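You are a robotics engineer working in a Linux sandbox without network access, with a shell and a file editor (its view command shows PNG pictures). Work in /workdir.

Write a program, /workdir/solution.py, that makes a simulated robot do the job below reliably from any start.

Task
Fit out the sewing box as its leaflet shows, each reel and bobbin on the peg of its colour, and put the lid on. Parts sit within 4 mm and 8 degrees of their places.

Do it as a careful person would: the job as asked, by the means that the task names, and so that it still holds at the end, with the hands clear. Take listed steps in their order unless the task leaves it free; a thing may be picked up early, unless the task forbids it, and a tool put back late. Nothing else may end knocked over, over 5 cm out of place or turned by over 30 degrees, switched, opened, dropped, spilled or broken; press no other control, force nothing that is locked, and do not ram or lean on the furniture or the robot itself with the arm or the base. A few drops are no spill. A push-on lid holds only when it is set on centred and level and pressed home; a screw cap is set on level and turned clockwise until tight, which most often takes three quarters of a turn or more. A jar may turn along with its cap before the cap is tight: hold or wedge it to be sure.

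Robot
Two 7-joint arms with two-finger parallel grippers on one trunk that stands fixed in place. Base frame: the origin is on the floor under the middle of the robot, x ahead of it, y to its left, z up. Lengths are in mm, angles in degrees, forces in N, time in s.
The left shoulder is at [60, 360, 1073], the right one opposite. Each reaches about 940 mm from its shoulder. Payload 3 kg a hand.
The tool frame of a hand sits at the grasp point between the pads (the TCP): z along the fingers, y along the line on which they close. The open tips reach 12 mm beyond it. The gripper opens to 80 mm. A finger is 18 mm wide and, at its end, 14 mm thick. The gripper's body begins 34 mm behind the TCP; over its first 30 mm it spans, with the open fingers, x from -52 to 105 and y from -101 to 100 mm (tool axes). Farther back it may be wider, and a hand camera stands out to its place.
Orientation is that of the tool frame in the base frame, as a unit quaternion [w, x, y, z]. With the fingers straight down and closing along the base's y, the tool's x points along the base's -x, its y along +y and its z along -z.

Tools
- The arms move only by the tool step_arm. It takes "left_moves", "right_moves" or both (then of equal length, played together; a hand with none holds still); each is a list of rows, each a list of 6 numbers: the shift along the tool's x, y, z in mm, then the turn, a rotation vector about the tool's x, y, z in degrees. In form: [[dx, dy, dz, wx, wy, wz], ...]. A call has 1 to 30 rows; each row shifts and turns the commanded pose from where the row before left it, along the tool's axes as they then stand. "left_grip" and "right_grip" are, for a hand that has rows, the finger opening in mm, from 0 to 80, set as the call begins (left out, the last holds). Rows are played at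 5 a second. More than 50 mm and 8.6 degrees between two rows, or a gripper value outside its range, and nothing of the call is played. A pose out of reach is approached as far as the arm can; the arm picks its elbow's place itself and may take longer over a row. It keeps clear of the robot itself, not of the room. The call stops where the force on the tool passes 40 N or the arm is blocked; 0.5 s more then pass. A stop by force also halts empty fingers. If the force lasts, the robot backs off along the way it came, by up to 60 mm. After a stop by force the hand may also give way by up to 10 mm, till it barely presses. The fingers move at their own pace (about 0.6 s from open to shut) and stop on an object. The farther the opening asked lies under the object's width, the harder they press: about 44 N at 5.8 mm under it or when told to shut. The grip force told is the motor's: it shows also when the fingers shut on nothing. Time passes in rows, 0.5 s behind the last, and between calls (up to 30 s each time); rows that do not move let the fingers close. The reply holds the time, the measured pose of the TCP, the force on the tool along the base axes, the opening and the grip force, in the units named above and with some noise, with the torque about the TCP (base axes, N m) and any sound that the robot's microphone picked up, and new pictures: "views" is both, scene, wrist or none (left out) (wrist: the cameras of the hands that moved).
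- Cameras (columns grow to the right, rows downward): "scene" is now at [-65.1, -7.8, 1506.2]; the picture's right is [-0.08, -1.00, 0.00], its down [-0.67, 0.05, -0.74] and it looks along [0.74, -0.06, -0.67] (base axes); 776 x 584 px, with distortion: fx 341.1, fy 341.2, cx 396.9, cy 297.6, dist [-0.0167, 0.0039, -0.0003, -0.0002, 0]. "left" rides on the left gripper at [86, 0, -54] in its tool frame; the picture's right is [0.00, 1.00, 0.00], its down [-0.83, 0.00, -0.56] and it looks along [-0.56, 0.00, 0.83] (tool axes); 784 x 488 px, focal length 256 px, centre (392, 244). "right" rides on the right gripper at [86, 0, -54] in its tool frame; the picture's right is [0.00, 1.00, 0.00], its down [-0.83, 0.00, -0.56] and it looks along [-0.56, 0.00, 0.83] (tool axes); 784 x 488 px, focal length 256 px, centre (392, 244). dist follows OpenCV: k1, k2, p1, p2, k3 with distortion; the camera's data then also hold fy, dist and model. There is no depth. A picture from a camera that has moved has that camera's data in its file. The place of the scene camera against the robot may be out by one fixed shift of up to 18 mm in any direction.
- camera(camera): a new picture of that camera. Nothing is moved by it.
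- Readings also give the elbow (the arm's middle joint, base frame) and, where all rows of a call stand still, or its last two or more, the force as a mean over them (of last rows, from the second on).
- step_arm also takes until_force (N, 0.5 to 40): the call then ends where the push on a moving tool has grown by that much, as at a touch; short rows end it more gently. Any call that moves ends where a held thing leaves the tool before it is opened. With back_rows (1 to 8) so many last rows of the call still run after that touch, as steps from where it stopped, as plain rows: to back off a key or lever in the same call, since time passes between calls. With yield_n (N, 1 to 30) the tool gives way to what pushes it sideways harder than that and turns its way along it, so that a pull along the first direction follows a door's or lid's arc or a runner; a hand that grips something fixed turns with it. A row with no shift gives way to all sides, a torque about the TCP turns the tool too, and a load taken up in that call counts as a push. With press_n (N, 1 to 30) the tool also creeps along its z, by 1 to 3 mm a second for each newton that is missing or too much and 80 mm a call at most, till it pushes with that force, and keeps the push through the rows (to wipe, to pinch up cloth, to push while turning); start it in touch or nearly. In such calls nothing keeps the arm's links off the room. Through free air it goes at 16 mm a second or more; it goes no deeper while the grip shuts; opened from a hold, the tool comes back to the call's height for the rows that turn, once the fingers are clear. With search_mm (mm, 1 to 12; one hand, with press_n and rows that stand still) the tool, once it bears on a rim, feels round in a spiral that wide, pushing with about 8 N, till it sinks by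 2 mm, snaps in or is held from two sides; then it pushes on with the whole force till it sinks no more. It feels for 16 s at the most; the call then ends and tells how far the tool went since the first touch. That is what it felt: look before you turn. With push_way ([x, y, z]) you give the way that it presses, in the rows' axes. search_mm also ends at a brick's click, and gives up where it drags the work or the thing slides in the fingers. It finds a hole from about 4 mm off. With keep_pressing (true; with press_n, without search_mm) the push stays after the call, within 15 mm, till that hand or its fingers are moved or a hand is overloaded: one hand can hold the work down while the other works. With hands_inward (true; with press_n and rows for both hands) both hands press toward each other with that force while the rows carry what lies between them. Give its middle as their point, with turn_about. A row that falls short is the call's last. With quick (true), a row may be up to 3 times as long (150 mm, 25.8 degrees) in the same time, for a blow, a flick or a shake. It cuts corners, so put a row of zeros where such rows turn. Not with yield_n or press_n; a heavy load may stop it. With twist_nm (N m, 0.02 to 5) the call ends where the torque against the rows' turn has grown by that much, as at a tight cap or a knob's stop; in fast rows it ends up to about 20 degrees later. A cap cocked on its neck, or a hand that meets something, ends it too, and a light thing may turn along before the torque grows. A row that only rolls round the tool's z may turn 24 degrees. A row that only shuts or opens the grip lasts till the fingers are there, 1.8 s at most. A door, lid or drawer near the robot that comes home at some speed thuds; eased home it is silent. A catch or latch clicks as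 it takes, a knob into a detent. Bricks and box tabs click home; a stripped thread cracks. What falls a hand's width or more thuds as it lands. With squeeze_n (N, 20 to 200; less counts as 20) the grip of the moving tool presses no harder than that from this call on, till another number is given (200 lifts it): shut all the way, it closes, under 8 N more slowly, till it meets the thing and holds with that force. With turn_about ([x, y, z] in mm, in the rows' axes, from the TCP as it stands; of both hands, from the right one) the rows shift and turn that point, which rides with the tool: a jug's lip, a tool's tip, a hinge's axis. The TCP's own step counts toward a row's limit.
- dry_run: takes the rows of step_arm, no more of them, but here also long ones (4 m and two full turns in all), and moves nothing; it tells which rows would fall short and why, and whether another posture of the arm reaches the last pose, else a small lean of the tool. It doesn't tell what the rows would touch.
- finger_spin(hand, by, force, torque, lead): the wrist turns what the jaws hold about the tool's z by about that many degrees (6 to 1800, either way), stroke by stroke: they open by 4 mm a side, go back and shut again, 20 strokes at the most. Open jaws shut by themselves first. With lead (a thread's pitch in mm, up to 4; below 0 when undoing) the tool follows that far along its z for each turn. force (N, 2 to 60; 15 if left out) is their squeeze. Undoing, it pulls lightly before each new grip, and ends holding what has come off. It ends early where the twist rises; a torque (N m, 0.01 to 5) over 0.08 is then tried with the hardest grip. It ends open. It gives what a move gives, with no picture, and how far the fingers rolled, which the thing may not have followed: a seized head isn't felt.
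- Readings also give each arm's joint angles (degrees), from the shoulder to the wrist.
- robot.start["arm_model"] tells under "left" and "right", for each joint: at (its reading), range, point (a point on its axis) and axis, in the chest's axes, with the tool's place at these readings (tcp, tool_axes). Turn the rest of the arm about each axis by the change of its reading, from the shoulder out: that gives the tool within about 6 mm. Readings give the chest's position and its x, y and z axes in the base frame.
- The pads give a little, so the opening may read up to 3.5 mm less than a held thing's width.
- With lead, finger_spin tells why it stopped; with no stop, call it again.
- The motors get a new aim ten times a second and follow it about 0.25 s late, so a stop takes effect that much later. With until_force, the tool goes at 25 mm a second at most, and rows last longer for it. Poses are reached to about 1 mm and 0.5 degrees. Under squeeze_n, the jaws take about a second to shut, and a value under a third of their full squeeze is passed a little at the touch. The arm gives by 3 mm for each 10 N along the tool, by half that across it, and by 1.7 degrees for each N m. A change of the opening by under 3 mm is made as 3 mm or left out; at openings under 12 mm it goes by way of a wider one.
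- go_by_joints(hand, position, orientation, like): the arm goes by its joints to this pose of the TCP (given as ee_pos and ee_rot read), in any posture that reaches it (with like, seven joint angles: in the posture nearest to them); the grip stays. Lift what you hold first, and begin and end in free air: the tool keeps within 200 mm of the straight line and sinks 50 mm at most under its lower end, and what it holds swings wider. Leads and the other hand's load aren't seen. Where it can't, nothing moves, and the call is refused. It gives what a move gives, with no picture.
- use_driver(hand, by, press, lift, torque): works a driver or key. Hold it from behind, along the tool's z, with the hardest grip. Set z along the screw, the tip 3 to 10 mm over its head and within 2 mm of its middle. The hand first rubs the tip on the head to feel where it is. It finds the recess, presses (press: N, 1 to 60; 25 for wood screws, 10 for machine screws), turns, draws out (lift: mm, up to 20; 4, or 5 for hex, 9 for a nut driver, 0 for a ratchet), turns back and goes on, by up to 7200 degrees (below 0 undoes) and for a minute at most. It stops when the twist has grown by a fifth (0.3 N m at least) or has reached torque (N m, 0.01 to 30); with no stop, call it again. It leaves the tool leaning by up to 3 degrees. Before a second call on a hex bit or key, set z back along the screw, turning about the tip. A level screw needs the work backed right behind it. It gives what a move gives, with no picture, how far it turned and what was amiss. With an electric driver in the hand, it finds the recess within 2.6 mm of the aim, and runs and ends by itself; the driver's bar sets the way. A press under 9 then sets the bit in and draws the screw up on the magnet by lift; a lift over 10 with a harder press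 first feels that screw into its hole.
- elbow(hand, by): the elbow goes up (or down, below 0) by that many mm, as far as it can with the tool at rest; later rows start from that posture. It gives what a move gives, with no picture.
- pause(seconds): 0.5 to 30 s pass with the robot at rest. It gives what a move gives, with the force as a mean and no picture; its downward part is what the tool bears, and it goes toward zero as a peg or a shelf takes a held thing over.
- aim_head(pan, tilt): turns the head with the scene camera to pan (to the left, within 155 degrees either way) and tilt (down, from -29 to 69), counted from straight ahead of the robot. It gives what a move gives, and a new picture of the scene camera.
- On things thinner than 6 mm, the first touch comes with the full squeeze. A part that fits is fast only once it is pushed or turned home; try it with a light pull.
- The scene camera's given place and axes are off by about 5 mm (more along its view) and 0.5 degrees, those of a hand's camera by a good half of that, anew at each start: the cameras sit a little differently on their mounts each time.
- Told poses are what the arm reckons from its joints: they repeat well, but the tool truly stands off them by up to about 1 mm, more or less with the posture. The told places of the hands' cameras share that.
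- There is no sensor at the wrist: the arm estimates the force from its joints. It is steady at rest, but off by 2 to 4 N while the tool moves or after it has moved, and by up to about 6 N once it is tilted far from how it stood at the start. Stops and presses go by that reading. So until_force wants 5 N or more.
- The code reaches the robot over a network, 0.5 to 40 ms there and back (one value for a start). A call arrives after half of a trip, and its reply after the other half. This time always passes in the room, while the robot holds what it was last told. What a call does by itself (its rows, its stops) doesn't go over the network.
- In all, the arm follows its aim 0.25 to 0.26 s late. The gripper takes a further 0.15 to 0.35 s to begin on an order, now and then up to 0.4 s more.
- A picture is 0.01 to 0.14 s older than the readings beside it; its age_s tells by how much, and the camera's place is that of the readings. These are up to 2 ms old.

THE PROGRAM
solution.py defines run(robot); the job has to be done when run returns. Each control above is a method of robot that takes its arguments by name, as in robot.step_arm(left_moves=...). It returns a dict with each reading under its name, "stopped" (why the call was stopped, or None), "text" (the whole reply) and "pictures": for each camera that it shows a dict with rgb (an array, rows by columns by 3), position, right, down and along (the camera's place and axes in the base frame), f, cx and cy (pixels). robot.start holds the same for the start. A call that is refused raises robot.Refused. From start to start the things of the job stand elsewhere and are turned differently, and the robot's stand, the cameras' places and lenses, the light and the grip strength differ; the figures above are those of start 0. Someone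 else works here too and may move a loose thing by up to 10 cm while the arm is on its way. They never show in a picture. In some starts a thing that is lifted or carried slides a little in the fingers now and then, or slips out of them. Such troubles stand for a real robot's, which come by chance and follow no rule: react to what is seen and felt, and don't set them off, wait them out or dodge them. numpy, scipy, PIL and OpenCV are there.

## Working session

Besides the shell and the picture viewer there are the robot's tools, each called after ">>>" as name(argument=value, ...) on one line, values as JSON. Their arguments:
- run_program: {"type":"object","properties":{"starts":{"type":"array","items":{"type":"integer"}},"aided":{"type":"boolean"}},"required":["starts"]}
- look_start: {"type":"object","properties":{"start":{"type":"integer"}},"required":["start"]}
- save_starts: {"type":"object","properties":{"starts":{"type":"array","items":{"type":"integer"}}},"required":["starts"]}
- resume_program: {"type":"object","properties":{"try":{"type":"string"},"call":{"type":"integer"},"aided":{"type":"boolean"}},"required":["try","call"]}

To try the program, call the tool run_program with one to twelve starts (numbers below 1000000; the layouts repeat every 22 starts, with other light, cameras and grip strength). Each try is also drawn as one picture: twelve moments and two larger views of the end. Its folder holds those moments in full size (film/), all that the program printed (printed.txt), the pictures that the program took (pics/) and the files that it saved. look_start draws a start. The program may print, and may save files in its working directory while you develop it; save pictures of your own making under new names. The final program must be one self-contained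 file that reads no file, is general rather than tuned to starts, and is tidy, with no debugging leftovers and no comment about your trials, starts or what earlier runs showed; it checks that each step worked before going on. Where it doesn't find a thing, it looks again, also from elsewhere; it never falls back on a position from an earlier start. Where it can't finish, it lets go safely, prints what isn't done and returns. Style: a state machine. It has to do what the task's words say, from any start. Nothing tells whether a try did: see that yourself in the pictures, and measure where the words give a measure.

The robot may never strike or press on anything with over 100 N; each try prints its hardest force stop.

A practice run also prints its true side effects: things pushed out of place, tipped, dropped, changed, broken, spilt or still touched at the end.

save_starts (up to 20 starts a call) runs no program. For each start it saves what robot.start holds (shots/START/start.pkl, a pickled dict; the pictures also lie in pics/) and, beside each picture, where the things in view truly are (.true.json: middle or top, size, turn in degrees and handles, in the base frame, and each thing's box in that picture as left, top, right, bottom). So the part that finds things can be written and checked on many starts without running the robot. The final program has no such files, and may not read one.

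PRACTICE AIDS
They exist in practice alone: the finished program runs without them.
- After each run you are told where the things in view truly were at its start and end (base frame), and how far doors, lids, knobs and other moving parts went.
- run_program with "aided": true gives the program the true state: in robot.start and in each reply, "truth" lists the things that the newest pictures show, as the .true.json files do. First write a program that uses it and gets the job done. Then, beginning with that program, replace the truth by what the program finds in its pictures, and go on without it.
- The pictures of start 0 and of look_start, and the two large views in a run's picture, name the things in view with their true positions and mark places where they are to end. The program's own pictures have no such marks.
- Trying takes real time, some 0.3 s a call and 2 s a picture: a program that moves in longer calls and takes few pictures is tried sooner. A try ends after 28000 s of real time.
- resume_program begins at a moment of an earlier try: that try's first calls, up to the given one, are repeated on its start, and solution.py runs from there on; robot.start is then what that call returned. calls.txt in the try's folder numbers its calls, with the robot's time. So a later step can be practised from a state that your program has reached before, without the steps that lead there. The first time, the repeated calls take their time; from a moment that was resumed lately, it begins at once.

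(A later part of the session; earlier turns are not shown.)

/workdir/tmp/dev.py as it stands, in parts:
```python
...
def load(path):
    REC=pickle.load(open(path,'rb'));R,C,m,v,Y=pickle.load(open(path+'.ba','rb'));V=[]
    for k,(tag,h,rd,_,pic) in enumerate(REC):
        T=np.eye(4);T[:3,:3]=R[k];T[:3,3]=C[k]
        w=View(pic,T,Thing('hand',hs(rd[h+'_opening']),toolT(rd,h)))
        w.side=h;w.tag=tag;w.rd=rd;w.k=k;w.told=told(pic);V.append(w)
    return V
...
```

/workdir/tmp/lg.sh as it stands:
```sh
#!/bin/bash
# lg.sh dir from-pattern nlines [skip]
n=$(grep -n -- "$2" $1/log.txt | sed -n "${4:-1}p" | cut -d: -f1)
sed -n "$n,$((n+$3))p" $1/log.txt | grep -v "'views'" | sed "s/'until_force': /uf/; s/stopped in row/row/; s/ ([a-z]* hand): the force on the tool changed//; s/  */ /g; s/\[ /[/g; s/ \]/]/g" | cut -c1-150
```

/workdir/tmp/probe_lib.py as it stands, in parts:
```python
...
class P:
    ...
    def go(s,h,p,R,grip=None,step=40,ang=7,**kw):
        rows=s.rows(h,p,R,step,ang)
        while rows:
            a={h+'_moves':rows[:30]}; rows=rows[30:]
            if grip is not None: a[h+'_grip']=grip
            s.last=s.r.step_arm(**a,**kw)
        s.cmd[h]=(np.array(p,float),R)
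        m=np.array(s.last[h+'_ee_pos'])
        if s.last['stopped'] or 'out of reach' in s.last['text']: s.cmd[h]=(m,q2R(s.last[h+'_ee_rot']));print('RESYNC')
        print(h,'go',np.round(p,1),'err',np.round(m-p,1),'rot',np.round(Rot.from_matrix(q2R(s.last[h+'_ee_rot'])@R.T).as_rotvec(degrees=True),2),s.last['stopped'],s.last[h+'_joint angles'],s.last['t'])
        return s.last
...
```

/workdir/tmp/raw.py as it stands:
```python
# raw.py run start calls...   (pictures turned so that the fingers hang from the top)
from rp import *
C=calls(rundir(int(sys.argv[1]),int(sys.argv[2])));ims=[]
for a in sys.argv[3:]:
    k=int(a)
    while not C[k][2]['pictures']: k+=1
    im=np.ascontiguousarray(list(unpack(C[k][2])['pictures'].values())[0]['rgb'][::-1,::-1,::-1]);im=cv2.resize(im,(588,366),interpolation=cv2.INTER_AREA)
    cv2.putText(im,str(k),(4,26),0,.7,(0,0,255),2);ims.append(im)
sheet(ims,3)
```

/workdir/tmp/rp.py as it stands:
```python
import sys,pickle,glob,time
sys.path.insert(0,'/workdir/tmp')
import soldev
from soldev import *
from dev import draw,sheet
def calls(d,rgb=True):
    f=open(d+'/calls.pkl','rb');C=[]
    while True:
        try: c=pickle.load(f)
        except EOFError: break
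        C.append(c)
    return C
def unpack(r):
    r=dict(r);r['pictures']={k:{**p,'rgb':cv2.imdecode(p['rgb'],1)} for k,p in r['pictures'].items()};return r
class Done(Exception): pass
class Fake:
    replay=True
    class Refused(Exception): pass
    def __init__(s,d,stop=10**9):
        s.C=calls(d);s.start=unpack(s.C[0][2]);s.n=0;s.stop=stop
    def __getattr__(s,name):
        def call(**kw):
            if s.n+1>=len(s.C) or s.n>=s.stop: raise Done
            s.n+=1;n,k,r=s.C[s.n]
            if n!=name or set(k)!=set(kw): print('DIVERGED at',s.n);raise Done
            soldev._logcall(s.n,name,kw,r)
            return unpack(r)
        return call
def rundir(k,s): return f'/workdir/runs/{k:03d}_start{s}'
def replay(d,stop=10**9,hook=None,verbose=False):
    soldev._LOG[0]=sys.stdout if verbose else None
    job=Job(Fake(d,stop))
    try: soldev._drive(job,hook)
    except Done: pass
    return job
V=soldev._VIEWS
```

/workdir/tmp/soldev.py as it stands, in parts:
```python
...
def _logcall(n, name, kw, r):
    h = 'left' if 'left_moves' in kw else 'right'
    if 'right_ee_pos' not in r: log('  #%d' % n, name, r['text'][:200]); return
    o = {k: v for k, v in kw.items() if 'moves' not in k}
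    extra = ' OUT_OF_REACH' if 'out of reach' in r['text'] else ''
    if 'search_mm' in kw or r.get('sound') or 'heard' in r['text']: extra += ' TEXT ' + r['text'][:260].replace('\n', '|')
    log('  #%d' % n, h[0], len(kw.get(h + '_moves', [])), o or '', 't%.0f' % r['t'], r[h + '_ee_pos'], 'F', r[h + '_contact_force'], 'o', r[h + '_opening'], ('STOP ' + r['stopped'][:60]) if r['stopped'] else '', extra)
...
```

View /workdir/runs/015_start24/film.png

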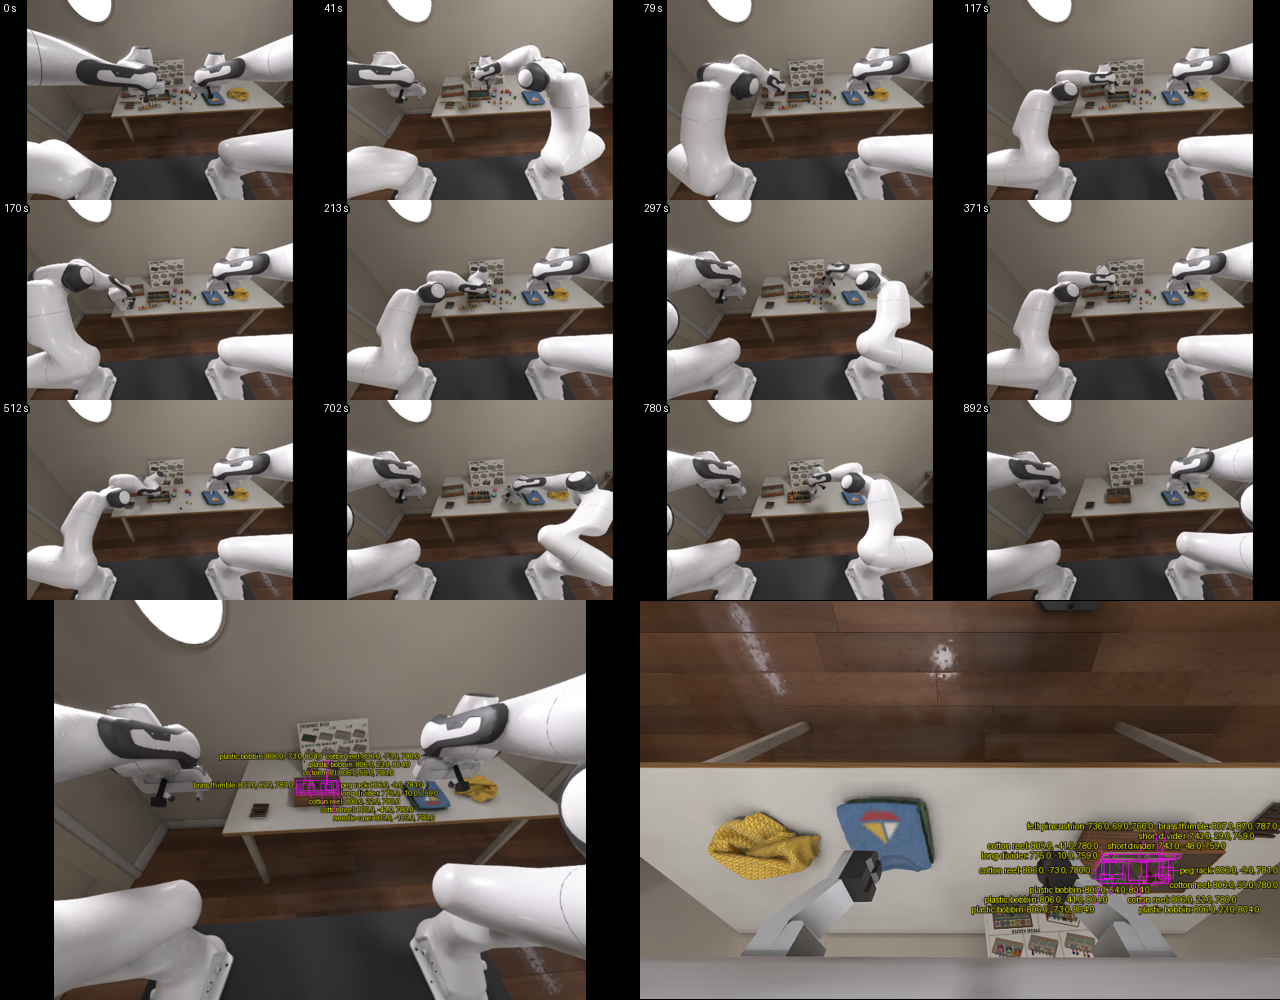

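```bash
cd /workdir; ls -la --time-style=full-iso runs/015_start*/log.txt | awk '{print $7,$9}'; tmp/lg.sh runs/015_start24 "STATE approach lid" 60; echo; tmp/lg.sh runs/015_start28 "STATE approach lid" 75
```

```text
19:16:44.719943257 runs/015_start24/log.txt
19:15:58.199283412 runs/015_start26/log.txt
19:15:09.791087094 runs/015_start27/log.txt
19:46:20.212889437 runs/015_start28/log.txt
STATE approach lid
 plan left cost 1.2 fall 0.0 pick [-142.83 -20.] 698 place [-149.93 -20.] 672 hold [0. 0. 71.] open 33 to box
 #449 r 25 {'right_grip': 80.0} t842 [450.3, -420.6, 1051.2] F [0.1, -0.2, 0.1] o 79.9 
 #450 l 27 {'left_grip': 33.0} t849 [884.3, 278.6, 891.6] F [0.9, 2.0, -0.6] o 33.5 
 fit lid [451] sup 0.77 at [886.4 277.38 741.] d [2.3 -0.98 0.] [0. 0. -0.11]
 #452 l 4 {uf10} t852 [886.1, 277.6, 834.2] F [1.9, 1.3, -0.6] o 33.5 
 fit lid [453] sup 0.63 at [886.6 277.21 741.] d [0.2 -0.18 0.] [0. 0. -0.06]
 fit lid [451, 453] sup 0.70 at [886.51 277.44 740.75] d [0.11 0.05 -0.25] [0. 0. -0.]
 #454 l 2 t854 [886.0, 277.6, 831.1] F [2.7, 0.8, 0.0] o 33.5 
 #455 l 8 {uf8} t856 [886.4, 277.7, 811.5] F [1.2, 0.5, -1.5] o 33.5 
STATE grasp lid
 #456 l 6 {'squeeze_n': 200.0, 'left_grip': 0.0} t859 [886.3, 277.6, 811.4] F [1.1, -0.6, -0.7] o 22.7 
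 fit lid [457] sup 0.52 at [886.62 277.77 740.75] d [0.32 0.06 0.] [0. 0. 0.03]
 fit lid [457] sup 0.65 at [886.54 277.27 740.27] d [-0.09 -0.5 -0.47] [-0.03 0.31 0.04]
STATE carry lid
 #458 l 5 t861 [886.5, 278.5, 826.9] F [1.2, -0.1, -4.9] o 22.7 
 #459 l 4 t862 [886.8, 278.1, 859.2] F [2.6, 2.1, -2.5] o 22.7 
 #460 l 18 t867 [760.8, -9.7, 898.0] F [3.0, 0.2, -3.1] o 22.7 
 #461 l 2 {uf12} t868 [761.0, -9.5, 886.6] F [1.7, -1.6, -2.5] o 22.7 
STATE align lid
 #462 l 2 {uf10} t869 [761.1, -9.5, 886.6] F [1.9, -1.6, -2.4] o 22.7 
 fit lid [463] sup 0.75 at [761.2 -9.97 815.37] d [-0.23 -0.51 -0.58] [-0.07 0.45 0.]
 fit box [463] sup 0.43 at [762.53 -10.21 740.58] d [1.25 -0.57 -0.55] [0. 0. -0.1]
 #464 l 5 {uf10} t872 [761.9, -10.0, 852.0] F [0.4, -0.2, -2.9] o 22.7 
 fit lid [465] sup 0.84 at [762.05 -10.47 780.96] d [-0.29 -0.53 -0.49] [-0.07 0.53 0.]
 fit box [463, 465] sup 0.34 at [761.88 -10.21 740.35] d [-0.65 -0. -0.23] [0. 0. 0.09]
STATE insert lid
 #466 l 2 t874 [761.9, -10.9, 849.4] F [1.0, 0.2, -2.8] o 22.7 
 #467 l 7 {uf7} t876 [762.9, -9.8, 841.5] F [0.4, -0.4, -2.0] o 22.7 
 #468 l 2 {uf7} t876 [762.0, -10.0, 841.5] F [-0.8, 1.4, 3.0] o 22.7 
STATE release lid
 #469 l 6 {uf18} t878 [762.1, -10.0, 841.4] F [-2.7, 3.0, 10.2] o 22.7 
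 #470 l 2 t879 [762.1, -10.0, 841.4] F [1.4, 0.1, 1.3] o 22.7 
 #471 l 6 {'left_grip': 33.0} t882 [761.8, -10.0, 841.5] F [1.6, -0.7, -1.3] o 32.7 
 #472 l 7 t884 [762.0, -9.9, 869.3] F [0.0, 1.3, -0.3] o 32.7 
 #473 l 3 {'left_grip': 80.0} t885 [761.9, -9.4, 913.0] F [0.9, 0.3, 1.1] o 79.9 
STATE check lid
 fit box [474] sup 0.21 at [762.41 -10.8 739.32] d [-0.13 -0.59 -1.25] [0. 0. -0.09]
 fit lid [474] sup 0.86 at [761.68 -10.4 770.52] d [-0.85 -0.19 -0.05] [-0.13 0.82 0.06]
STATE accept lid
STATE choose lid
STATE finish lid
 #475 l 29 {'left_grip': 80.0} t892 [450.9, 421.0, 1048.7] F [1.1, 0.5, 0.5] o 79.9 
END 18 {'draw': 2}

STATE approach lid
 plan left cost 0.5 fall 0.0 pick [-64.02 5.] 671 place [-59.67 5.] 693 hold [0. 0. 71.] open 33 to box
 #418 r 25 {'right_grip': 80.0} t814 [450.2, -420.5, 1050.4] F [-1.2, 0.4, -1.1] o 80.1 
 #419 l 23 {'left_grip': 33.0} t819 [820.9, 275.9, 891.2] F [-2.3, 0.5, -1.4] o 32.8 
 fit lid [420] sup 0.73 at [821.46 276.98 740.61] d [0.44 -0.09 0.] [0. 0. -0.2]
 #421 l 4 {uf10} t823 [821.2, 276.9, 834.3] F [-1.3, 0.5, -0.5] o 32.8 
 fit lid [422] sup 0.80 at [820.97 277.63 740.61] d [-0.49 0.65 0.] [0. 0. -0.01]
 fit lid [420, 422] sup 0.82 at [820.99 277.04 740.77] d [-0.48 0.06 0.16] [0. 0. -0.01]
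 #423 l 2 t825 [821.4, 277.0, 831.3] F [-1.5, 1.8, -1.8] o 32.8 
 #424 l 8 {uf8} t827 [821.2, 276.9, 811.5] F [-0.4, 0.9, 0.3] o 32.8 
STATE grasp lid
 #425 l 6 {'squeeze_n': 200.0, 'left_grip': 0.0} t829 [821.1, 276.9, 811.4] F [-0.8, 1.1, 0.7] o 22.9 
 fit lid [426] sup 0.59 at [820.75 277.28 740.77] d [-0.27 0.23 0.] [0. 0. -0.1]
 fit lid [426] sup 0.71 at [820.67 277.72 740.25] d [-0.08 0.43 -0.52] [-0.07 -0.25 0.02]
STATE carry lid
 #427 l 5 t831 [821.1, 276.9, 826.6] F [-1.2, 1.5, -5.0] o 22.9 
 #428 l 4 t833 [820.9, 277.6, 858.8] F [-1.3, 0.1, -3.1] o 22.9 
 #429 l 17 t836 [779.4, 67.8, 897.2] F [-2.7, 1.2, -1.2] o 23.1 OUT_OF_REACH
 #430 l 5 {uf12} t836 [778.6, 67.2, 897.6] F [-3.8, 1.2, -2.7] o 23.1 OUT_OF_REACH
STATE align lid
 #431 l 9 {uf10} t837 [778.6, 65.8, 897.7] F [-3.2, 2.0, -3.1] o 23.1 OUT_OF_REACH
 fit lid [432] sup 0.55 at [779.81 66.77 829.83] d [1.04 0.09 2.66] [0.02 -0.97 -0.54]
 fit box [432] sup 0.51 at [764.28 -9.29 741.1] d [-0.49 -0.34 0.08] [0. 0. -0.3]
 #433 l 11 {uf10} t839 [779.0, 65.7, 896.4] F [-0.6, 1.0, -3.3] o 23.1 OUT_OF_REACH
 fit lid [434] sup 0.55 at [780.14 66.63 828.67] d [1.18 0.23 2.9] [0.1 -1.05 -0.57]
 fit box [432, 434] sup 0.51 at [764.45 -9.38 741.07] d [0.18 -0.09 -0.03] [0. 0. -0.02]
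STATE insert lid
 #435 l 5 t840 [777.8, 65.1, 895.6] F [-0.6, 0.9, -2.3] o 23.1 OUT_OF_REACH
 #436 l 30 {uf7} t842 [778.1, 65.1, 893.3] F [-0.8, 1.5, -3.4] o 23.1 OUT_OF_REACH
 #437 l 30 {uf7} t843 [777.4, 63.8, 891.4] F [-0.3, 0.3, -3.3] o 23.1 OUT_OF_REACH
 #438 l 5 {uf7} t844 [777.7, 63.8, 889.4] F [-2.0, 0.5, -2.6] o 23.1 OUT_OF_REACH
 #439 l 30 {uf7} t845 [777.7, 63.6, 888.8] F [-1.6, 0.4, -3.3] o 23.1 OUT_OF_REACH
 #440 l 8 {uf7} t846 [777.4, 62.5, 886.4] F [-3.0, 0.1, -3.6] o 23.1 OUT_OF_REACH
 #441 l 2 t846 [777.7, 62.4, 889.9] F [-2.1, 0.3, -5.1] o 23.1 
 #442 l 4 t847 [777.2, 62.6, 890.0] F [-0.9, 1.6, -2.0] o 23.1 OUT_OF_REACH
 #443 l 30 {uf7} t854 [773.9, 55.8, 871.8] F [-1.5, -0.1, -3.5] o 22.9 
 #444 l 30 {uf7} t859 [773.3, 53.9, 862.3] F [-1.3, 1.9, -2.0] o 23.1 STOP row 22 
 #445 l 2 t860 [773.3, 53.7, 862.7] F [-1.9, 4.1, -1.5] o 23.1 
 #446 l 4 t860 [773.2, 53.7, 863.2] F [-1.9, 4.2, -1.6] o 23.1 OUT_OF_REACH
 #447 l 30 {uf7} t866 [774.7, 53.9, 860.9] F [-0.8, 2.3, -3.6] o 22.9 STOP row 24 
 #448 l 2 t867 [774.6, 54.9, 863.3] F [-0.7, 2.5, -4.0] o 22.9 
 #449 l 4 t867 [774.7, 55.0, 863.3] F [-0.8, 2.5, -3.8] o 22.9 OUT_OF_REACH
 #450 l 30 {uf7} t871 [775.0, 54.1, 860.7] F [-0.2, 1.4, 1.7] o 22.9 OUT_OF_REACH
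 #451 l 18 {uf7} t875 [775.8, 55.6, 858.6] F [-0.8, 3.0, 6.2] o 23.1 
 #452 l 21 {uf7} t876 [774.7, 55.5, 856.0] F [-2.6, 2.3, 2.0] o 23.1 OUT_OF_REACH
 #453 l 2 t877 [775.6, 55.3, 857.0] F [-0.6, 1.1, -2.7] o 23.1 
 #454 l 4 t878 [775.4, 54.8, 857.4] F [-1.1, 3.4, -0.4] o 23.1 OUT_OF_REACH
 #455 l 30 {uf7} t881 [774.7, 55.0, 856.2] F [-2.5, 6.1, 0.0] o 23.1 OUT_OF_REACH
 #456 l 17 {uf7} t884 [775.2, 54.9, 855.7] F [-3.6, 6.0, 4.4] o 23.1 OUT_OF_REACH
 #457 l 29 {uf7} t886 [775.4, 54.9, 855.7] F [-1.9, 3.3, -0.6] o 23.1 STOP row 10 
 #458 l 2 t887 [775.6, 54.7, 856.9] F [-0.6, 1.4, -3.6] o 23.1 
 #459 l 3 t888 [776.0, 54.9, 862.4] F [-0.6, 2.5, -3.7] o 23.1 
STATE align lid
 #460 l 8 {uf10} t889 [775.0, 52.8, 862.7] F [-2.3, 1.2, -4.0] o 23.1 OUT_OF_REACH
 fit lid [461] sup 0.38 at [774.92 47.55 797.76] d [-0.9 -4.02 5.78] [-3.38 -0.37 -1.65]
 fit lid [461] sup 0.34 at [778.72 41.73 791.47] d [-4.1 -0.41 -1.75] [-0.19 2.41 -0.18]
 fit lid [461] sup 0.31 at [778.95 42.98 792.16] d [-1.55 -2.28 -0.44] [-2.08 0.4 -0.3]
 fit lid [461] sup 0.32 at [779.08 43.2 792.5] d [0.92 -5.21 0.31] [-4.45 -1.55 -0.31]
 fit lid [461] sup 0.38 at [774.92 47.55 797.76] d [-0.9 -4.02 5.78] [-3.38 -0.37 -1.65]
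 fit lid [461] sup 0.15 at [773.1 52.31 791.29] d [-0.37 -2.42 -0.72] [-2.13 -0.25 -1.37]
 fit lid [461] sup 0.15 at [771.28 53.49 791.5] d [0.15 -4.4 -0.75] [-3.66 -0.69 -1.28]
 fit lid [461] sup 0.17 at [768.79 59.88 791.87] d [-0.02 -1.15 -0.85] [-1.27 -0.03 -2.18]
 fit lid [461] sup 0.32 at [779.01 42.86 792.26] d [-3.81 0.72 3.04] [0.52 2.27 -0.37]
 fit lid [461] sup 0.33 at [778.87 42.62 791.73] d [-1.63 -2.64 3.13] [-2.36 0.28 -0.19]
 fit lid [461] sup 0.28 at [778.45 43.81 791.32] d [0.28 -4.6 3.14] [-3.78 -1.01 -0.6]
 fit lid [461] sup 0.17 at [773.25 52.45 791.4] d [-2.58 0.89 3.41] [0.49 1.32 -1.39]
 fit lid [461] sup 0.10 at [772.59 52.95 788.46] d [-0.89 -1.79 0.45] [-1.21 0.39 -0.3]
 fit lid [461] sup 0.16 at [769.06 57.32 789.15] d [-2.07 -0.57 0.89] [-0.55 1.35 -1.6]
 fit lid [461] sup 0.13 at [769.93 58.78 789.4] d [1.12 -2.25 0.67] [-1.82 -0.94 -0.54]
 fit lid [461] sup 0.40 at [785.19 39.98 782.21] d [2.37 -2.16 -3.01] [-1.7 -1.35 1.15]
```

```bash
cd /workdir; tmp/lg.sh runs/015_start27 "STATE approach pincushion" 110
```

```text
STATE approach pincushion
 plan right cost 4.5 fall 14.4 pick [20. 10.] 680 place [70.05 10.] 695 hold [0. 0. 28.] open 63 to box
 #365 l 28 {'left_grip': 80.0} t705 [450.5, 421.1, 1049.1] F [-1.7, -1.3, -0.4] o 80.0 
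 #366 r 25 {'right_grip': 63.0} t711 [847.3, -289.8, 848.9] F [-2.5, 0.9, -2.3] o 62.8 
 fit pincushion [367] sup 0.80 at [847.43 -289.78 741.38] d [-0.98 -0.86 0.] [0. 0. -0.]
 #368 r 4 {uf10} t714 [847.2, -290.2, 792.8] F [0.0, 2.6, -1.8] o 62.8 
 fit pincushion [369] sup 0.74 at [846.95 -289.87 741.38] d [-0.48 -0.09 0.] [0. 0. -0.]
 fit pincushion [367, 369] sup 0.80 at [847.14 -289.9 741.73] d [-0.29 -0.12 0.35] [0. 0. -0.]
 #370 r 2 t716 [847.5, -290.0, 790.1] F [-0.4, 1.7, -2.3] o 62.8 
 #371 r 8 {uf8} t718 [847.1, -290.2, 769.5] F [-2.3, 2.0, -1.9] o 62.8 
STATE grasp pincushion
 #372 r 6 {'squeeze_n': 20, 'right_grip': 0.0} t721 [847.1, -290.1, 769.4] F [-2.2, 2.1, -1.7] o 44.2 
 fit pincushion [373] sup 0.22 at [847.21 -289.96 741.73] d [0.01 0.1 -0.] [0. 0. -0.]
 fit pincushion [373] sup 0.32 at [847.17 -289.94 742.3] d [-0.04 0.02 0.57] [-0.02 0.07 -0.]
STATE carry pincushion
 #374 r 5 t723 [847.1, -290.3, 784.5] F [-2.1, 0.7, -2.0] o 44.2 
 #375 r 2 t724 [847.4, -290.3, 786.3] F [-1.4, 1.4, -2.1] o 44.2 
 #376 r 22 t729 [739.7, 67.0, 844.6] F [-0.9, 1.8, -0.9] o 44.2 
STATE align pincushion
 #377 r 2 {uf10} t730 [739.6, 66.8, 843.7] F [-2.0, 1.2, -1.7] o 44.2 
 fit pincushion [378] sup 0.18 at [739.63 67.24 815.92] d [0.07 0.09 -0.32] [0.35 -0.13 0.]
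 fit pincushion [378] sup 0.38 at [742.66 75.35 813.59] d [-0.19 -0.66 -4.39] [-1.03 0.35 -0.01]
 fit pincushion [378] sup 0.15 at [741.73 72.82 814.66] d [-0.05 -0.3 -2.38] [-0.36 0.11 -0.01]
 fit pincushion [378] sup 0.24 at [740.67 70.03 815.25] d [-0.01 -0.13 -1.2] [-0.32 0.11 -0.]
 fit pincushion [378] sup 0.18 at [739.63 67.24 815.92] d [0.07 0.09 -0.32] [0.35 -0.13 0.]
 fit pincushion [378] sup 0.21 at [738.49 64.21 815.76] d [0.05 0.07 -0.64] [0.21 -0.07 0.]
 fit pincushion [378] sup 0.17 at [737.35 61.12 815.94] d [0.01 -0.04 -0.99] [0.09 -0.03 0.]
 fit pincushion [378] sup 0.17 at [736.35 58.48 814.93] d [0.08 0.22 -2.9] [0.82 -0.3 -0.]
 fit pincushion [378] sup 0.41 at [742.8 75.69 813.39] d [-0.05 -0.32 -0.59] [-0.51 0.14 -0.02]
 fit pincushion [378] sup 0.33 at [742.12 73.88 813.88] d [0.34 0.75 0.85] [0.94 -0.37 -0.01]
 fit pincushion [378] sup 0.29 at [740.93 70.72 814.79] d [0.25 0.56 2.34] [0.54 -0.21 0.]
 fit pincushion [378] sup 0.17 at [739.8 67.68 815.49] d [0.23 0.53 3.26] [0.63 -0.25 0.]
 fit pincushion [378] sup 0.20 at [738.57 64.45 815.55] d [0.12 0.31 3.15] [0.25 -0.08 0.]
 fit pincushion [378] sup 0.16 at [737.41 61.25 815.35] d [0.06 0.08 2.42] [-0.09 0.03 -0.]
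 fit pincushion [378] sup 0.17 at [736.28 58.29 814.57] d [0.01 0.02 0.74] [-0.04 0.02 -0.01]
 fit pincushion [378] sup 0.40 at [743.11 76.46 812.89] d [0.26 0.46 2.91] [0.62 -0.29 -0.03]
 fit pincushion [378] sup 0.46 at [742.46 74.85 813.27] d [0.68 1.72 4.24] [2.25 -0.84 -0.]
 fit pincushion [378] sup 0.03 at [740.84 70.49 810.57] d [0.16 0.32 2.12] [0.39 -0.16 0.]
 fit pincushion [378] sup 0.06 at [739.65 67.29 809.06] d [0.09 0.14 0.83] [0.21 -0.09 0.]
 fit pincushion [378] sup 0.06 at [738.47 64.15 808.84] d [0.02 0.01 0.45] [0. -0.01 0.]
 fit pincushion [378] sup 0.06 at [737.46 61.31 810.06] d [0.12 0.14 1.13] [0.15 -0.09 0.01]
 fit pincushion [378] sup 0.19 at [736.32 58.42 814.42] d [0.05 0.15 4.59] [-0.13 0.07 -0.02]
 fit box [378] sup 0.62 at [766.05 -9.22 740.57] d [-0.24 0.56 0.18] [0. 0. 0.42]
 #379 r 4 {uf10} t733 [738.3, 66.7, 821.5] F [-0.3, -0.7, -3.2] o 44.2 OUT_OF_REACH
 fit pincushion [380] sup 0.15 at [736.4 61.89 794.57] d [-0. 0.02 -0.11] [0.04 -0.01 0.]
 fit pincushion [380] sup 0.35 at [739.25 69.47 789.71] d [-0.39 -1.44 -4.74] [-2.01 0.65 -0.01]
 fit pincushion [380] sup 0.26 at [738.51 67.46 791.36] d [-0.05 -0.44 -2.79] [-0.38 0.09 -0.]
 fit pincushion [380] sup 0.18 at [737.44 64.82 792.97] d [-0.03 -0.05 -1.26] [0.11 -0.03 0.]
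 fit pincushion [380] sup 0.15 at [736.4 61.89 794.57] d [-0. 0.02 -0.11] [0.04 -0.01 0.]
 fit pincushion [380] sup 0.22 at [735.41 59.08 794.74] d [0.06 0.14 -0.76] [0.41 -0.14 -0.]
 fit pincushion [380] sup 0.14 at [734.34 56.13 795.14] d [-0. 0.01 -1.53] [0.21 -0.07 -0.]
 fit pincushion [380] sup 0.19 at [733.41 53.51 794.7] d [0.03 0.06 -3.49] [0.74 -0.27 0.01]
 fit pincushion [380] sup 0.36 at [739.47 70.04 789.06] d [-0.17 -0.87 -1.39] [-1.21 0.35 -0.]
 fit pincushion [380] sup 0.32 at [738.97 68.41 790.12] d [0.41 0.51 -0.02] [0.79 -0.4 0.]
 fit pincushion [380] sup 0.21 at [737.79 65.71 792.01] d [0.32 0.83 1.78] [1.09 -0.4 0.]
 fit pincushion [380] sup 0.16 at [736.66 62.56 793.42] d [0.26 0.69 2.75] [0.71 -0.26 0.]
 fit pincushion [380] sup 0.22 at [735.49 59.31 794.19] d [0.14 0.37 2.7] [0.16 -0.06 0.]
 fit pincushion [380] sup 0.14 at [734.39 56.24 795.07] d [0.05 0.11 2.39] [-0.2 0.08 -0.]
 fit pincushion [380] sup 0.19 at [733.43 53.58 794.37] d [0.05 0.12 0.19] [0.33 -0.12 0.]
 fit pincushion [380] sup 0.29 at [739.84 71.2 787.66] d [0.2 0.29 1.22] [0.34 -0.18 0.]
 fit pincushion [380] sup 0.37 at [739.29 69.28 789.01] d [0.72 1.38 2.87] [1.74 -0.76 0.01]
 fit pincushion [380] sup 0.28 at [738.39 67.17 790.42] d [0.92 2.3 4.19] [2.85 -1.06 0.01]
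 fit pincushion [380] sup 0.05 at [736.53 62.1 787.47] d [0.13 0.23 0.79] [0.23 -0.1 0.]
 fit pincushion [380] sup 0.07 at [735.58 59.58 789.8] d [0.23 0.63 2.31] [0.86 -0.31 0.]
 fit pincushion [380] sup 0.15 at [734.51 56.52 793.63] d [0.17 0.4 4.96] [-0.22 0.07 -0.]
 fit pincushion [380] sup 0.19 at [733.49 53.77 794.05] d [0.11 0.32 3.86] [0.04 -0. -0.01]
 fit box [378, 380] sup 0.69 at [766.19 -9.25 740.45] d [0.14 -0.03 -0.13] [0. 0. 0.05]
STATE insert pincushion
 #381 r 2 t735 [738.3, 67.0, 821.8] F [-0.1, -0.5, -2.9] o 44.2 OUT_OF_REACH
 #382 r 17 {uf7} t739 [730.5, 62.8, 804.4] F [-2.0, 1.9, -0.8] o 44.2 
 #383 r 4 {uf7} t743 [730.2, 62.2, 800.8] F [-0.3, 0.1, -2.2] o 44.2 
 #384 r 2 t744 [725.6, 60.2, 807.5] F [-0.3, 1.1, -2.9] o 44.2 
 #385 r 2 t745 [729.7, 63.2, 807.3] F [-1.5, 0.4, -2.8] o 44.2 OUT_OF_REACH
 #386 r 12 {uf7} t746 [729.3, 62.0, 805.9] F [-0.3, 1.0, -2.2] o 44.2 OUT_OF_REACH
 #387 r 8 {uf7} t746 [729.6, 62.6, 805.2] F [0.0, -1.0, -2.7] o 44.2 OUT_OF_REACH
 #388 r 2 t747 [729.7, 62.2, 808.0] F [-1.0, 0.8, -0.8] o 44.2 
 #389 r 2 t748 [730.7, 61.8, 808.0] F [-0.7, 0.5, -2.1] o 44.2 OUT_OF_REACH
 #390 r 10 {uf7} t750 [729.4, 62.0, 804.9] F [-0.5, 0.1, -1.0] o 44.2 OUT_OF_REACH
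 #391 r 7 {uf7} t750 [729.5, 61.9, 803.5] F [-1.1, 2.9, -2.1] o 44.2 OUT_OF_REACH
 #392 r 2 t752 [729.7, 61.9, 806.4] F [-0.4, 2.1, -1.3] o 44.2 
 #393 r 2 t752 [729.7, 61.7, 806.4] F [-0.4, 2.3, -1.2] o 44.2 OUT_OF_REACH
 #394 r 11 {uf7} t753 [729.7, 61.9, 804.9] F [1.2, 1.8, -1.5] o 44.2 OUT_OF_REACH
 #395 r 7 {uf7} t754 [729.1, 61.8, 803.2] F [0.1, 1.1, -2.1] o 44.2 OUT_OF_REACH
 #396 r 2 t755 [729.1, 61.7, 805.7] F [-0.9, 1.6, 0.7] o 44.2 
 #397 r 2 t756 [729.1, 61.6, 805.8] F [-0.7, 1.6, 0.7] o 44.2 OUT_OF_REACH
 #398 r 12 {uf7} t757 [728.8, 61.6, 804.6] F [0.3, 1.0, -1.8] o 44.2 OUT_OF_REACH
 #399 r 8 {uf7} t758 [729.0, 61.4, 803.5] F [-0.3, 0.5, -2.0] o 44.2 OUT_OF_REACH
 #400 r 2 t759 [727.8, 61.1, 806.3] F [-1.0, 0.8, -4.1] o 44.2 
 #401 r 4 t760 [728.0, 60.7, 814.7] F [-0.4, 0.7, -3.2] o 44.2 
STATE align pincushion
 #402 r 5 {uf10} t761 [729.9, 61.8, 823.7] F [-0.1, 1.1, -1.6] o 44.2 OUT_OF_REACH
 fit pincushion [403] sup 0.16 at [727.68 55.18 797.1] d [-0.03 -0. -0.27] [-0. 0.01 -0.01]
 fit pincushion [403] sup 0.37 at [730.46 62.56 791.81] d [-0.48 -1.64 -4.74] [-2.24 0.74 -0.01]
 fit pincushion [403] sup 0.27 at [729.8 60.76 793.44] d [-0.05 -0.41 -3.01] [-0.33 0.08 -0.]
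 fit pincushion [403] sup 0.18 at [728.7 58.12 795.53] d [-0.07 -0.03 -1.19] [0.14 -0.03 0.]
 fit pincushion [403] sup 0.16 at [727.68 55.18 797.1] d [-0.03 -0. -0.27] [-0. 0.01 -0.01]
 fit pincushion [403] sup 0.23 at [726.57 52.25 797.56] d [-0.1 -0.06 -0.82] [0.03 0.02 -0.01]
 fit pincushion [403] sup 0.22 at [725.55 49.48 798.65] d [-0.13 -0.09 -1.08] [0.14 -0.02 -0.03]
 fit pincushion [403] sup 0.28 at [724.93 47.19 797.89] d [0.17 0.2 -3.53] [1.1 -0.44 0.05]
 fit pincushion [403] sup 0.38 at [730.63 62.94 791.25] d [-0.3 -1.26 -1.29] [-1.72 0.53 -0.01]
 fit pincushion [403] sup 0.36 at [730.19 61.8 791.95] d [0.34 0.63 -0.5] [0.91 -0.38 0.]
 fit pincushion [403] sup 0.23 at [729.06 59.08 794.19] d [0.29 0.93 1.47] [1.17 -0.4 0.01]
 fit pincushion [403] sup 0.15 at [727.94 55.93 795.96] d [0.23 0.75 2.59] [0.78 -0.26 -0.]
 fit pincushion [403] sup 0.22 at [726.74 52.63 796.96] d [0.07 0.32 2.58] [0.12 -0.01 -0.01]
 fit pincushion [403] sup 0.20 at [725.63 49.64 797.57] d [-0.06 0.07 1.84] [-0.29 0.12 -0.01]
```

```bash
cd /workdir/tmp; cat > j.py <<'E'
from rp import *
C=calls(rundir(int(sys.argv[1]),int(sys.argv[2])))
for k in map(int,sys.argv[3:]):
    n,kw,r=C[k];h='left' if 'left_moves' in kw else 'right'
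    print(k,h,r[h+'_joint angles'],r[h+'_elbow'],r['text'][:330].replace('\n','|').split('|t:')[0])
E
python j.py 15 28 419 424 428 429 430 443; python j.py 15 27 366 375 376 379 382 385; python - <<'E'
import pickle
s=pickle.load(open('/workdir/shots/0/start.pkl','rb'))
for h in('left','right'):
    m=s['arm_model'][h]
    print(h, m if not isinstance(m,dict) else {k:v for k,v in m.items()})
E
for s in 24 26 27 28; do grep -c OUT_OF ../runs/015_start$s/log.txt; done; grep OUT_OF ../runs/015_start2[46]/log.txt | cut -c1-170
```

```text
419 left [154.8, -62.7, -129.0, 67.8, -43.8, 66.2, -40.7] [363.1, 430.9, 1171.9] t: 819.1|left_ee_pos: [820.9, 275.9, 891.2]|left_ee_rot: [0.035, 0.531, 0.846, -0.024]|left_contact_force: [-2.3, 0.5, -1.4]|left_torque: [-0.1, -0.16, 0.06]|left_opening: 32.8|left_gripper_force: 0.0|left_joint angles: [154.8, -62.7, -129.0, 67.8, -43.8, 66.2, -40.7]|left_elbow: [363.1, 430.9, 1171.9]|right_ee_pos: [450.0, -419
424 left [156.2, -69.8, -131.5, 66.4, -47.5, 60.7, -40.0] [373.9, 431.2, 1131.0] t: 826.8|left_ee_pos: [821.2, 276.9, 811.5]|left_ee_rot: [0.037, 0.53, 0.847, -0.024]|left_contact_force: [-0.4, 0.9, 0.3]|left_torque: [-0.03, 0.1, -0.08]|left_opening: 32.8|left_gripper_force: 0.1|left_joint angles: [156.2, -69.8, -131.5, 66.4, -47.5, 60.7, -40.0]|left_elbow: [373.9, 431.2, 1131.0]|right_ee_pos: [450.0, -419.6
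428 left [154.6, -65.9, -128.9, 67.8, -46.5, 64.1, -39.9] [366.9, 435.0, 1155.0] t: 832.7|left_ee_pos: [820.9, 277.6, 858.8]|left_ee_rot: [0.037, 0.53, 0.847, -0.024]|left_contact_force: [-1.3, 0.1, -3.1]|left_torque: [0.06, -0.16, -0.05]|left_opening: 22.9|left_gripper_force: 25.7|left_joint angles: [154.6, -65.9, -128.9, 67.8, -46.5, 64.1, -39.9]|left_elbow: [366.9, 435.0, 1155.0]|right_ee_pos: [450.1, -41
429 left [163.8, -86.5, -91.7, 62.9, -85.1, 85.2, -14.4] [386.0, 369.0, 1089.9] t: 835.8|left_ee_pos: [779.4, 67.8, 897.2]|left_ee_rot: [0.039, 0.506, 0.861, -0.021]|left_contact_force: [-2.7, 1.2, -1.2]|left_torque: [-0.13, -0.38, 0.1]|left_opening: 23.1|left_gripper_force: 26.7|left_joint angles: [163.8, -86.5, -91.7, 62.9, -85.1, 85.2, -14.4]|left_elbow: [386.0, 369.0, 1089.9]|left hand out of reach, app
430 left [163.6, -86.4, -91.7, 63.1, -85.0, 85.2, -14.2] [386.0, 369.8, 1090.0] t: 836.5|left_ee_pos: [778.6, 67.2, 897.6]|left_ee_rot: [0.039, 0.506, 0.861, -0.021]|left_contact_force: [-3.8, 1.2, -2.7]|left_torque: [-0.13, -0.48, 0.08]|left_opening: 23.1|left_gripper_force: 25.9|left_joint angles: [163.6, -86.4, -91.7, 63.1, -85.0, 85.2, -14.2]|left_elbow: [386.0, 369.8, 1090.0]|left hand out of reach, ap
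443 left [163.5, -89.7, -91.0, 64.8, -88.5, 83.2, -8.9] [386.0, 370.9, 1073.1] t: 853.6|left_ee_pos: [773.9, 55.8, 871.8]|left_ee_rot: [0.046, 0.477, 0.877, -0.024]|left_contact_force: [-1.5, -0.1, -3.5]|left_torque: [0.04, -0.17, 0.03]|left_opening: 22.9|left_gripper_force: 25.7|left_joint angles: [163.5, -89.7, -91.0, 64.8, -88.5, 83.2, -8.9]|left_elbow: [386.0, 370.9, 1073.1]|right_ee_pos: [450.1, -419.
366 right [22.6, 58.8, -27.3, 68.3, 33.1, 50.2, -30.5] [359.0, -277.1, 1174.1] t: 710.6|left_ee_pos: [450.5, 421.0, 1049.2]|left_ee_rot: [-0.001, 0.002, 1.0, -0.002]|left_contact_force: [-0.7, 0.2, 0.4]|left_torque: [-0.1, -0.02, 0.02]|left_opening: 80.0|left_gripper_force: 0.2|left_joint angles: [-15.2, -25.4, 5.9, 147.9, 3.3, 57.5, -11.8]|left_elbow: [2.9, 336.0, 1394.0]|right_ee_pos: [847.3, -289.8, 848
375 right [20.5, 65.0, -24.4, 65.6, 33.4, 45.9, -30.7] [370.0, -279.9, 1138.9] t: 724.2|left_ee_pos: [450.5, 421.1, 1049.1]|left_ee_rot: [-0.001, 0.002, 1.0, -0.002]|left_contact_force: [-0.7, 0.2, 0.4]|left_torque: [-0.09, -0.01, 0.02]|left_opening: 80.0|left_gripper_force: 0.1|left_joint angles: [-15.2, -25.4, 5.9, 147.9, 3.3, 57.5, -11.8]|left_elbow: [2.9, 336.0, 1394.0]|right_ee_pos: [847.4, -290.3, 78
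376 right [40.5, 61.0, -16.0, 60.2, 25.0, 53.9, -49.9] [314.0, -172.7, 1156.9] t: 729.1|left_ee_pos: [450.4, 421.1, 1049.2]|left_ee_rot: [-0.001, 0.002, 1.0, -0.002]|left_contact_force: [-0.4, 0.2, 0.1]|left_torque: [-0.16, 0.0, -0.1]|left_opening: 80.0|left_gripper_force: 0.2|left_joint angles: [-15.1, -25.4, 5.9, 147.9, 3.3, 57.5, -11.8]|left_elbow: [2.9, 336.0, 1394.0]|right_ee_pos: [739.7, 67.0, 844.6]
379 right [37.0, 79.7, -17.2, 26.1, 16.3, 76.5, -40.8] [334.1, -183.9, 1052.1] t: 732.8|left_ee_pos: [450.5, 421.2, 1049.1]|left_ee_rot: [-0.001, 0.002, 1.0, -0.002]|left_contact_force: [-0.7, 0.9, 0.2]|left_torque: [-0.23, 0.0, -0.03]|left_opening: 80.0|left_gripper_force: 0.1|left_joint angles: [-15.2, -25.4, 5.9, 147.9, 3.3, 57.5, -11.8]|left_elbow: [2.9, 336.0, 1394.0]|right_ee_pos: [738.3, 66.7, 821.5
382 right [33.6, 80.5, -2.7, 25.7, -0.2, 77.2, -37.1] [333.0, -182.7, 1044.1] t: 739.1|left_ee_pos: [450.5, 421.1, 1049.1]|left_ee_rot: [-0.001, 0.002, 1.0, -0.002]|left_contact_force: [-1.0, 1.7, 0.0]|left_torque: [-0.34, 0.02, 0.08]|left_opening: 80.0|left_gripper_force: 0.0|left_joint angles: [-15.1, -25.4, 5.9, 147.9, 3.3, 57.5, -11.8]|left_elbow: [2.9, 336.0, 1394.0]|right_ee_pos: [730.5, 62.8, 804.4
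385 right [34.2, 78.5, -4.1, 29.0, 1.2, 76.2, -37.4] [333.0, -182.0, 1055.8] t: 744.6|left_ee_pos: [450.6, 421.0, 1049.1]|left_ee_rot: [-0.001, 0.002, 1.0, -0.002]|left_contact_force: [-0.2, 1.5, -0.2]|left_torque: [-0.23, 0.1, 0.18]|left_opening: 80.0|left_gripper_force: 0.0|left_joint angles: [-15.1, -25.4, 5.9, 147.9, 3.3, 57.5, -11.8]|left_elbow: [2.9, 336.0, 1394.0]|right_ee_pos: [729.7, 63.2, 807.3
left {'at': [19.16, -4.83, 4.78, 122.64, 0.5, 62.23, 23.64], 'range': [[-164.0, 164.0], [-99.0, 99.0], [-164.0, 164.0], [6.0, 174.0], [-164.0, 164.0], [-33.0, 179.0], [-209.0, 119.0]], 'point': [[60.0, 360.0, 0.0], [60.0, 360.0, 0.0], [34.9, 368.7, 314.9], [110.0, 335.3, 321.8], [455.9, 182.7, 215.5], [455.9, 182.7, 215.5], [536.4, 147.3, 108.4]], 'axis': [[0.0, 0.0, -1.0], [0.3282, 0.9446, 0.0], [0.0796, -0.0276, -0.9964], [0.4056, 0.914, 0.007], [-0.8097, 0.3557, 0.4668], [0.4019, 0.9157, -0.0007], [0.0011, 0.0002, 1.0]], 'slides': [False, False, False, False, False, False, False], 'tcp': [536.3, 147.3, 8.4], 'tool_axes': [[-1.0, 0.0009, 0.0011], [0.0009, 1.0, -0.0002], [-0.0011, -0.0002, -1.0]]}
right {'at': [-1.3, -18.0, 0.47, 147.44, 0.25, 50.49, -0.99], 'range': [[-164.0, 164.0], [-99.0, 99.0], [-164.0, 164.0], [6.0, 174.0], [-164.0, 164.0], [-33.0, 179.0], [-209.0, 119.0]], 'point': [[60.0, -360.0, 0.0], [60.0, -360.0, 0.0], [-37.6, -357.8, 300.5], [40.8, -358.9, 326.0], [389.7, -364.5, 145.8], [389.7, -364.5, 145.8], [477.9, -366.0, 38.9]], 'axis': [[0.0, 0.0, 1.0], [0.0227, 0.9997, 0.0], [-0.309, 0.007, 0.951], [0.0149, 0.9999, -0.0025], [0.7722, -0.0131, -0.6352], [0.0177, 0.9998, 0.0009], [0.0013, 0.0009, -1.0]], 'slides': [False, False, False, False, False, False, False], 'tcp': [478.0, -365.9, -61.1], 'tool_axes': [[-1.0, 0.0004, -0.0013], [0.0004, 1.0, 0.0009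], [0.0013, 0.0009, -1.0]]}
1
0
18
108
../runs/015_start24/log.txt:  #396 r 5 {'until_force': 10} t750 [735.0, 68.7, 825.6] F [0.5, -0.2, -0.2] o 44.0   OUT_OF_REACH
```

```bash
cd /workdir/tmp; python raw.py 15 27 369 373 378 380 403 408
```

```text
(no output)
```

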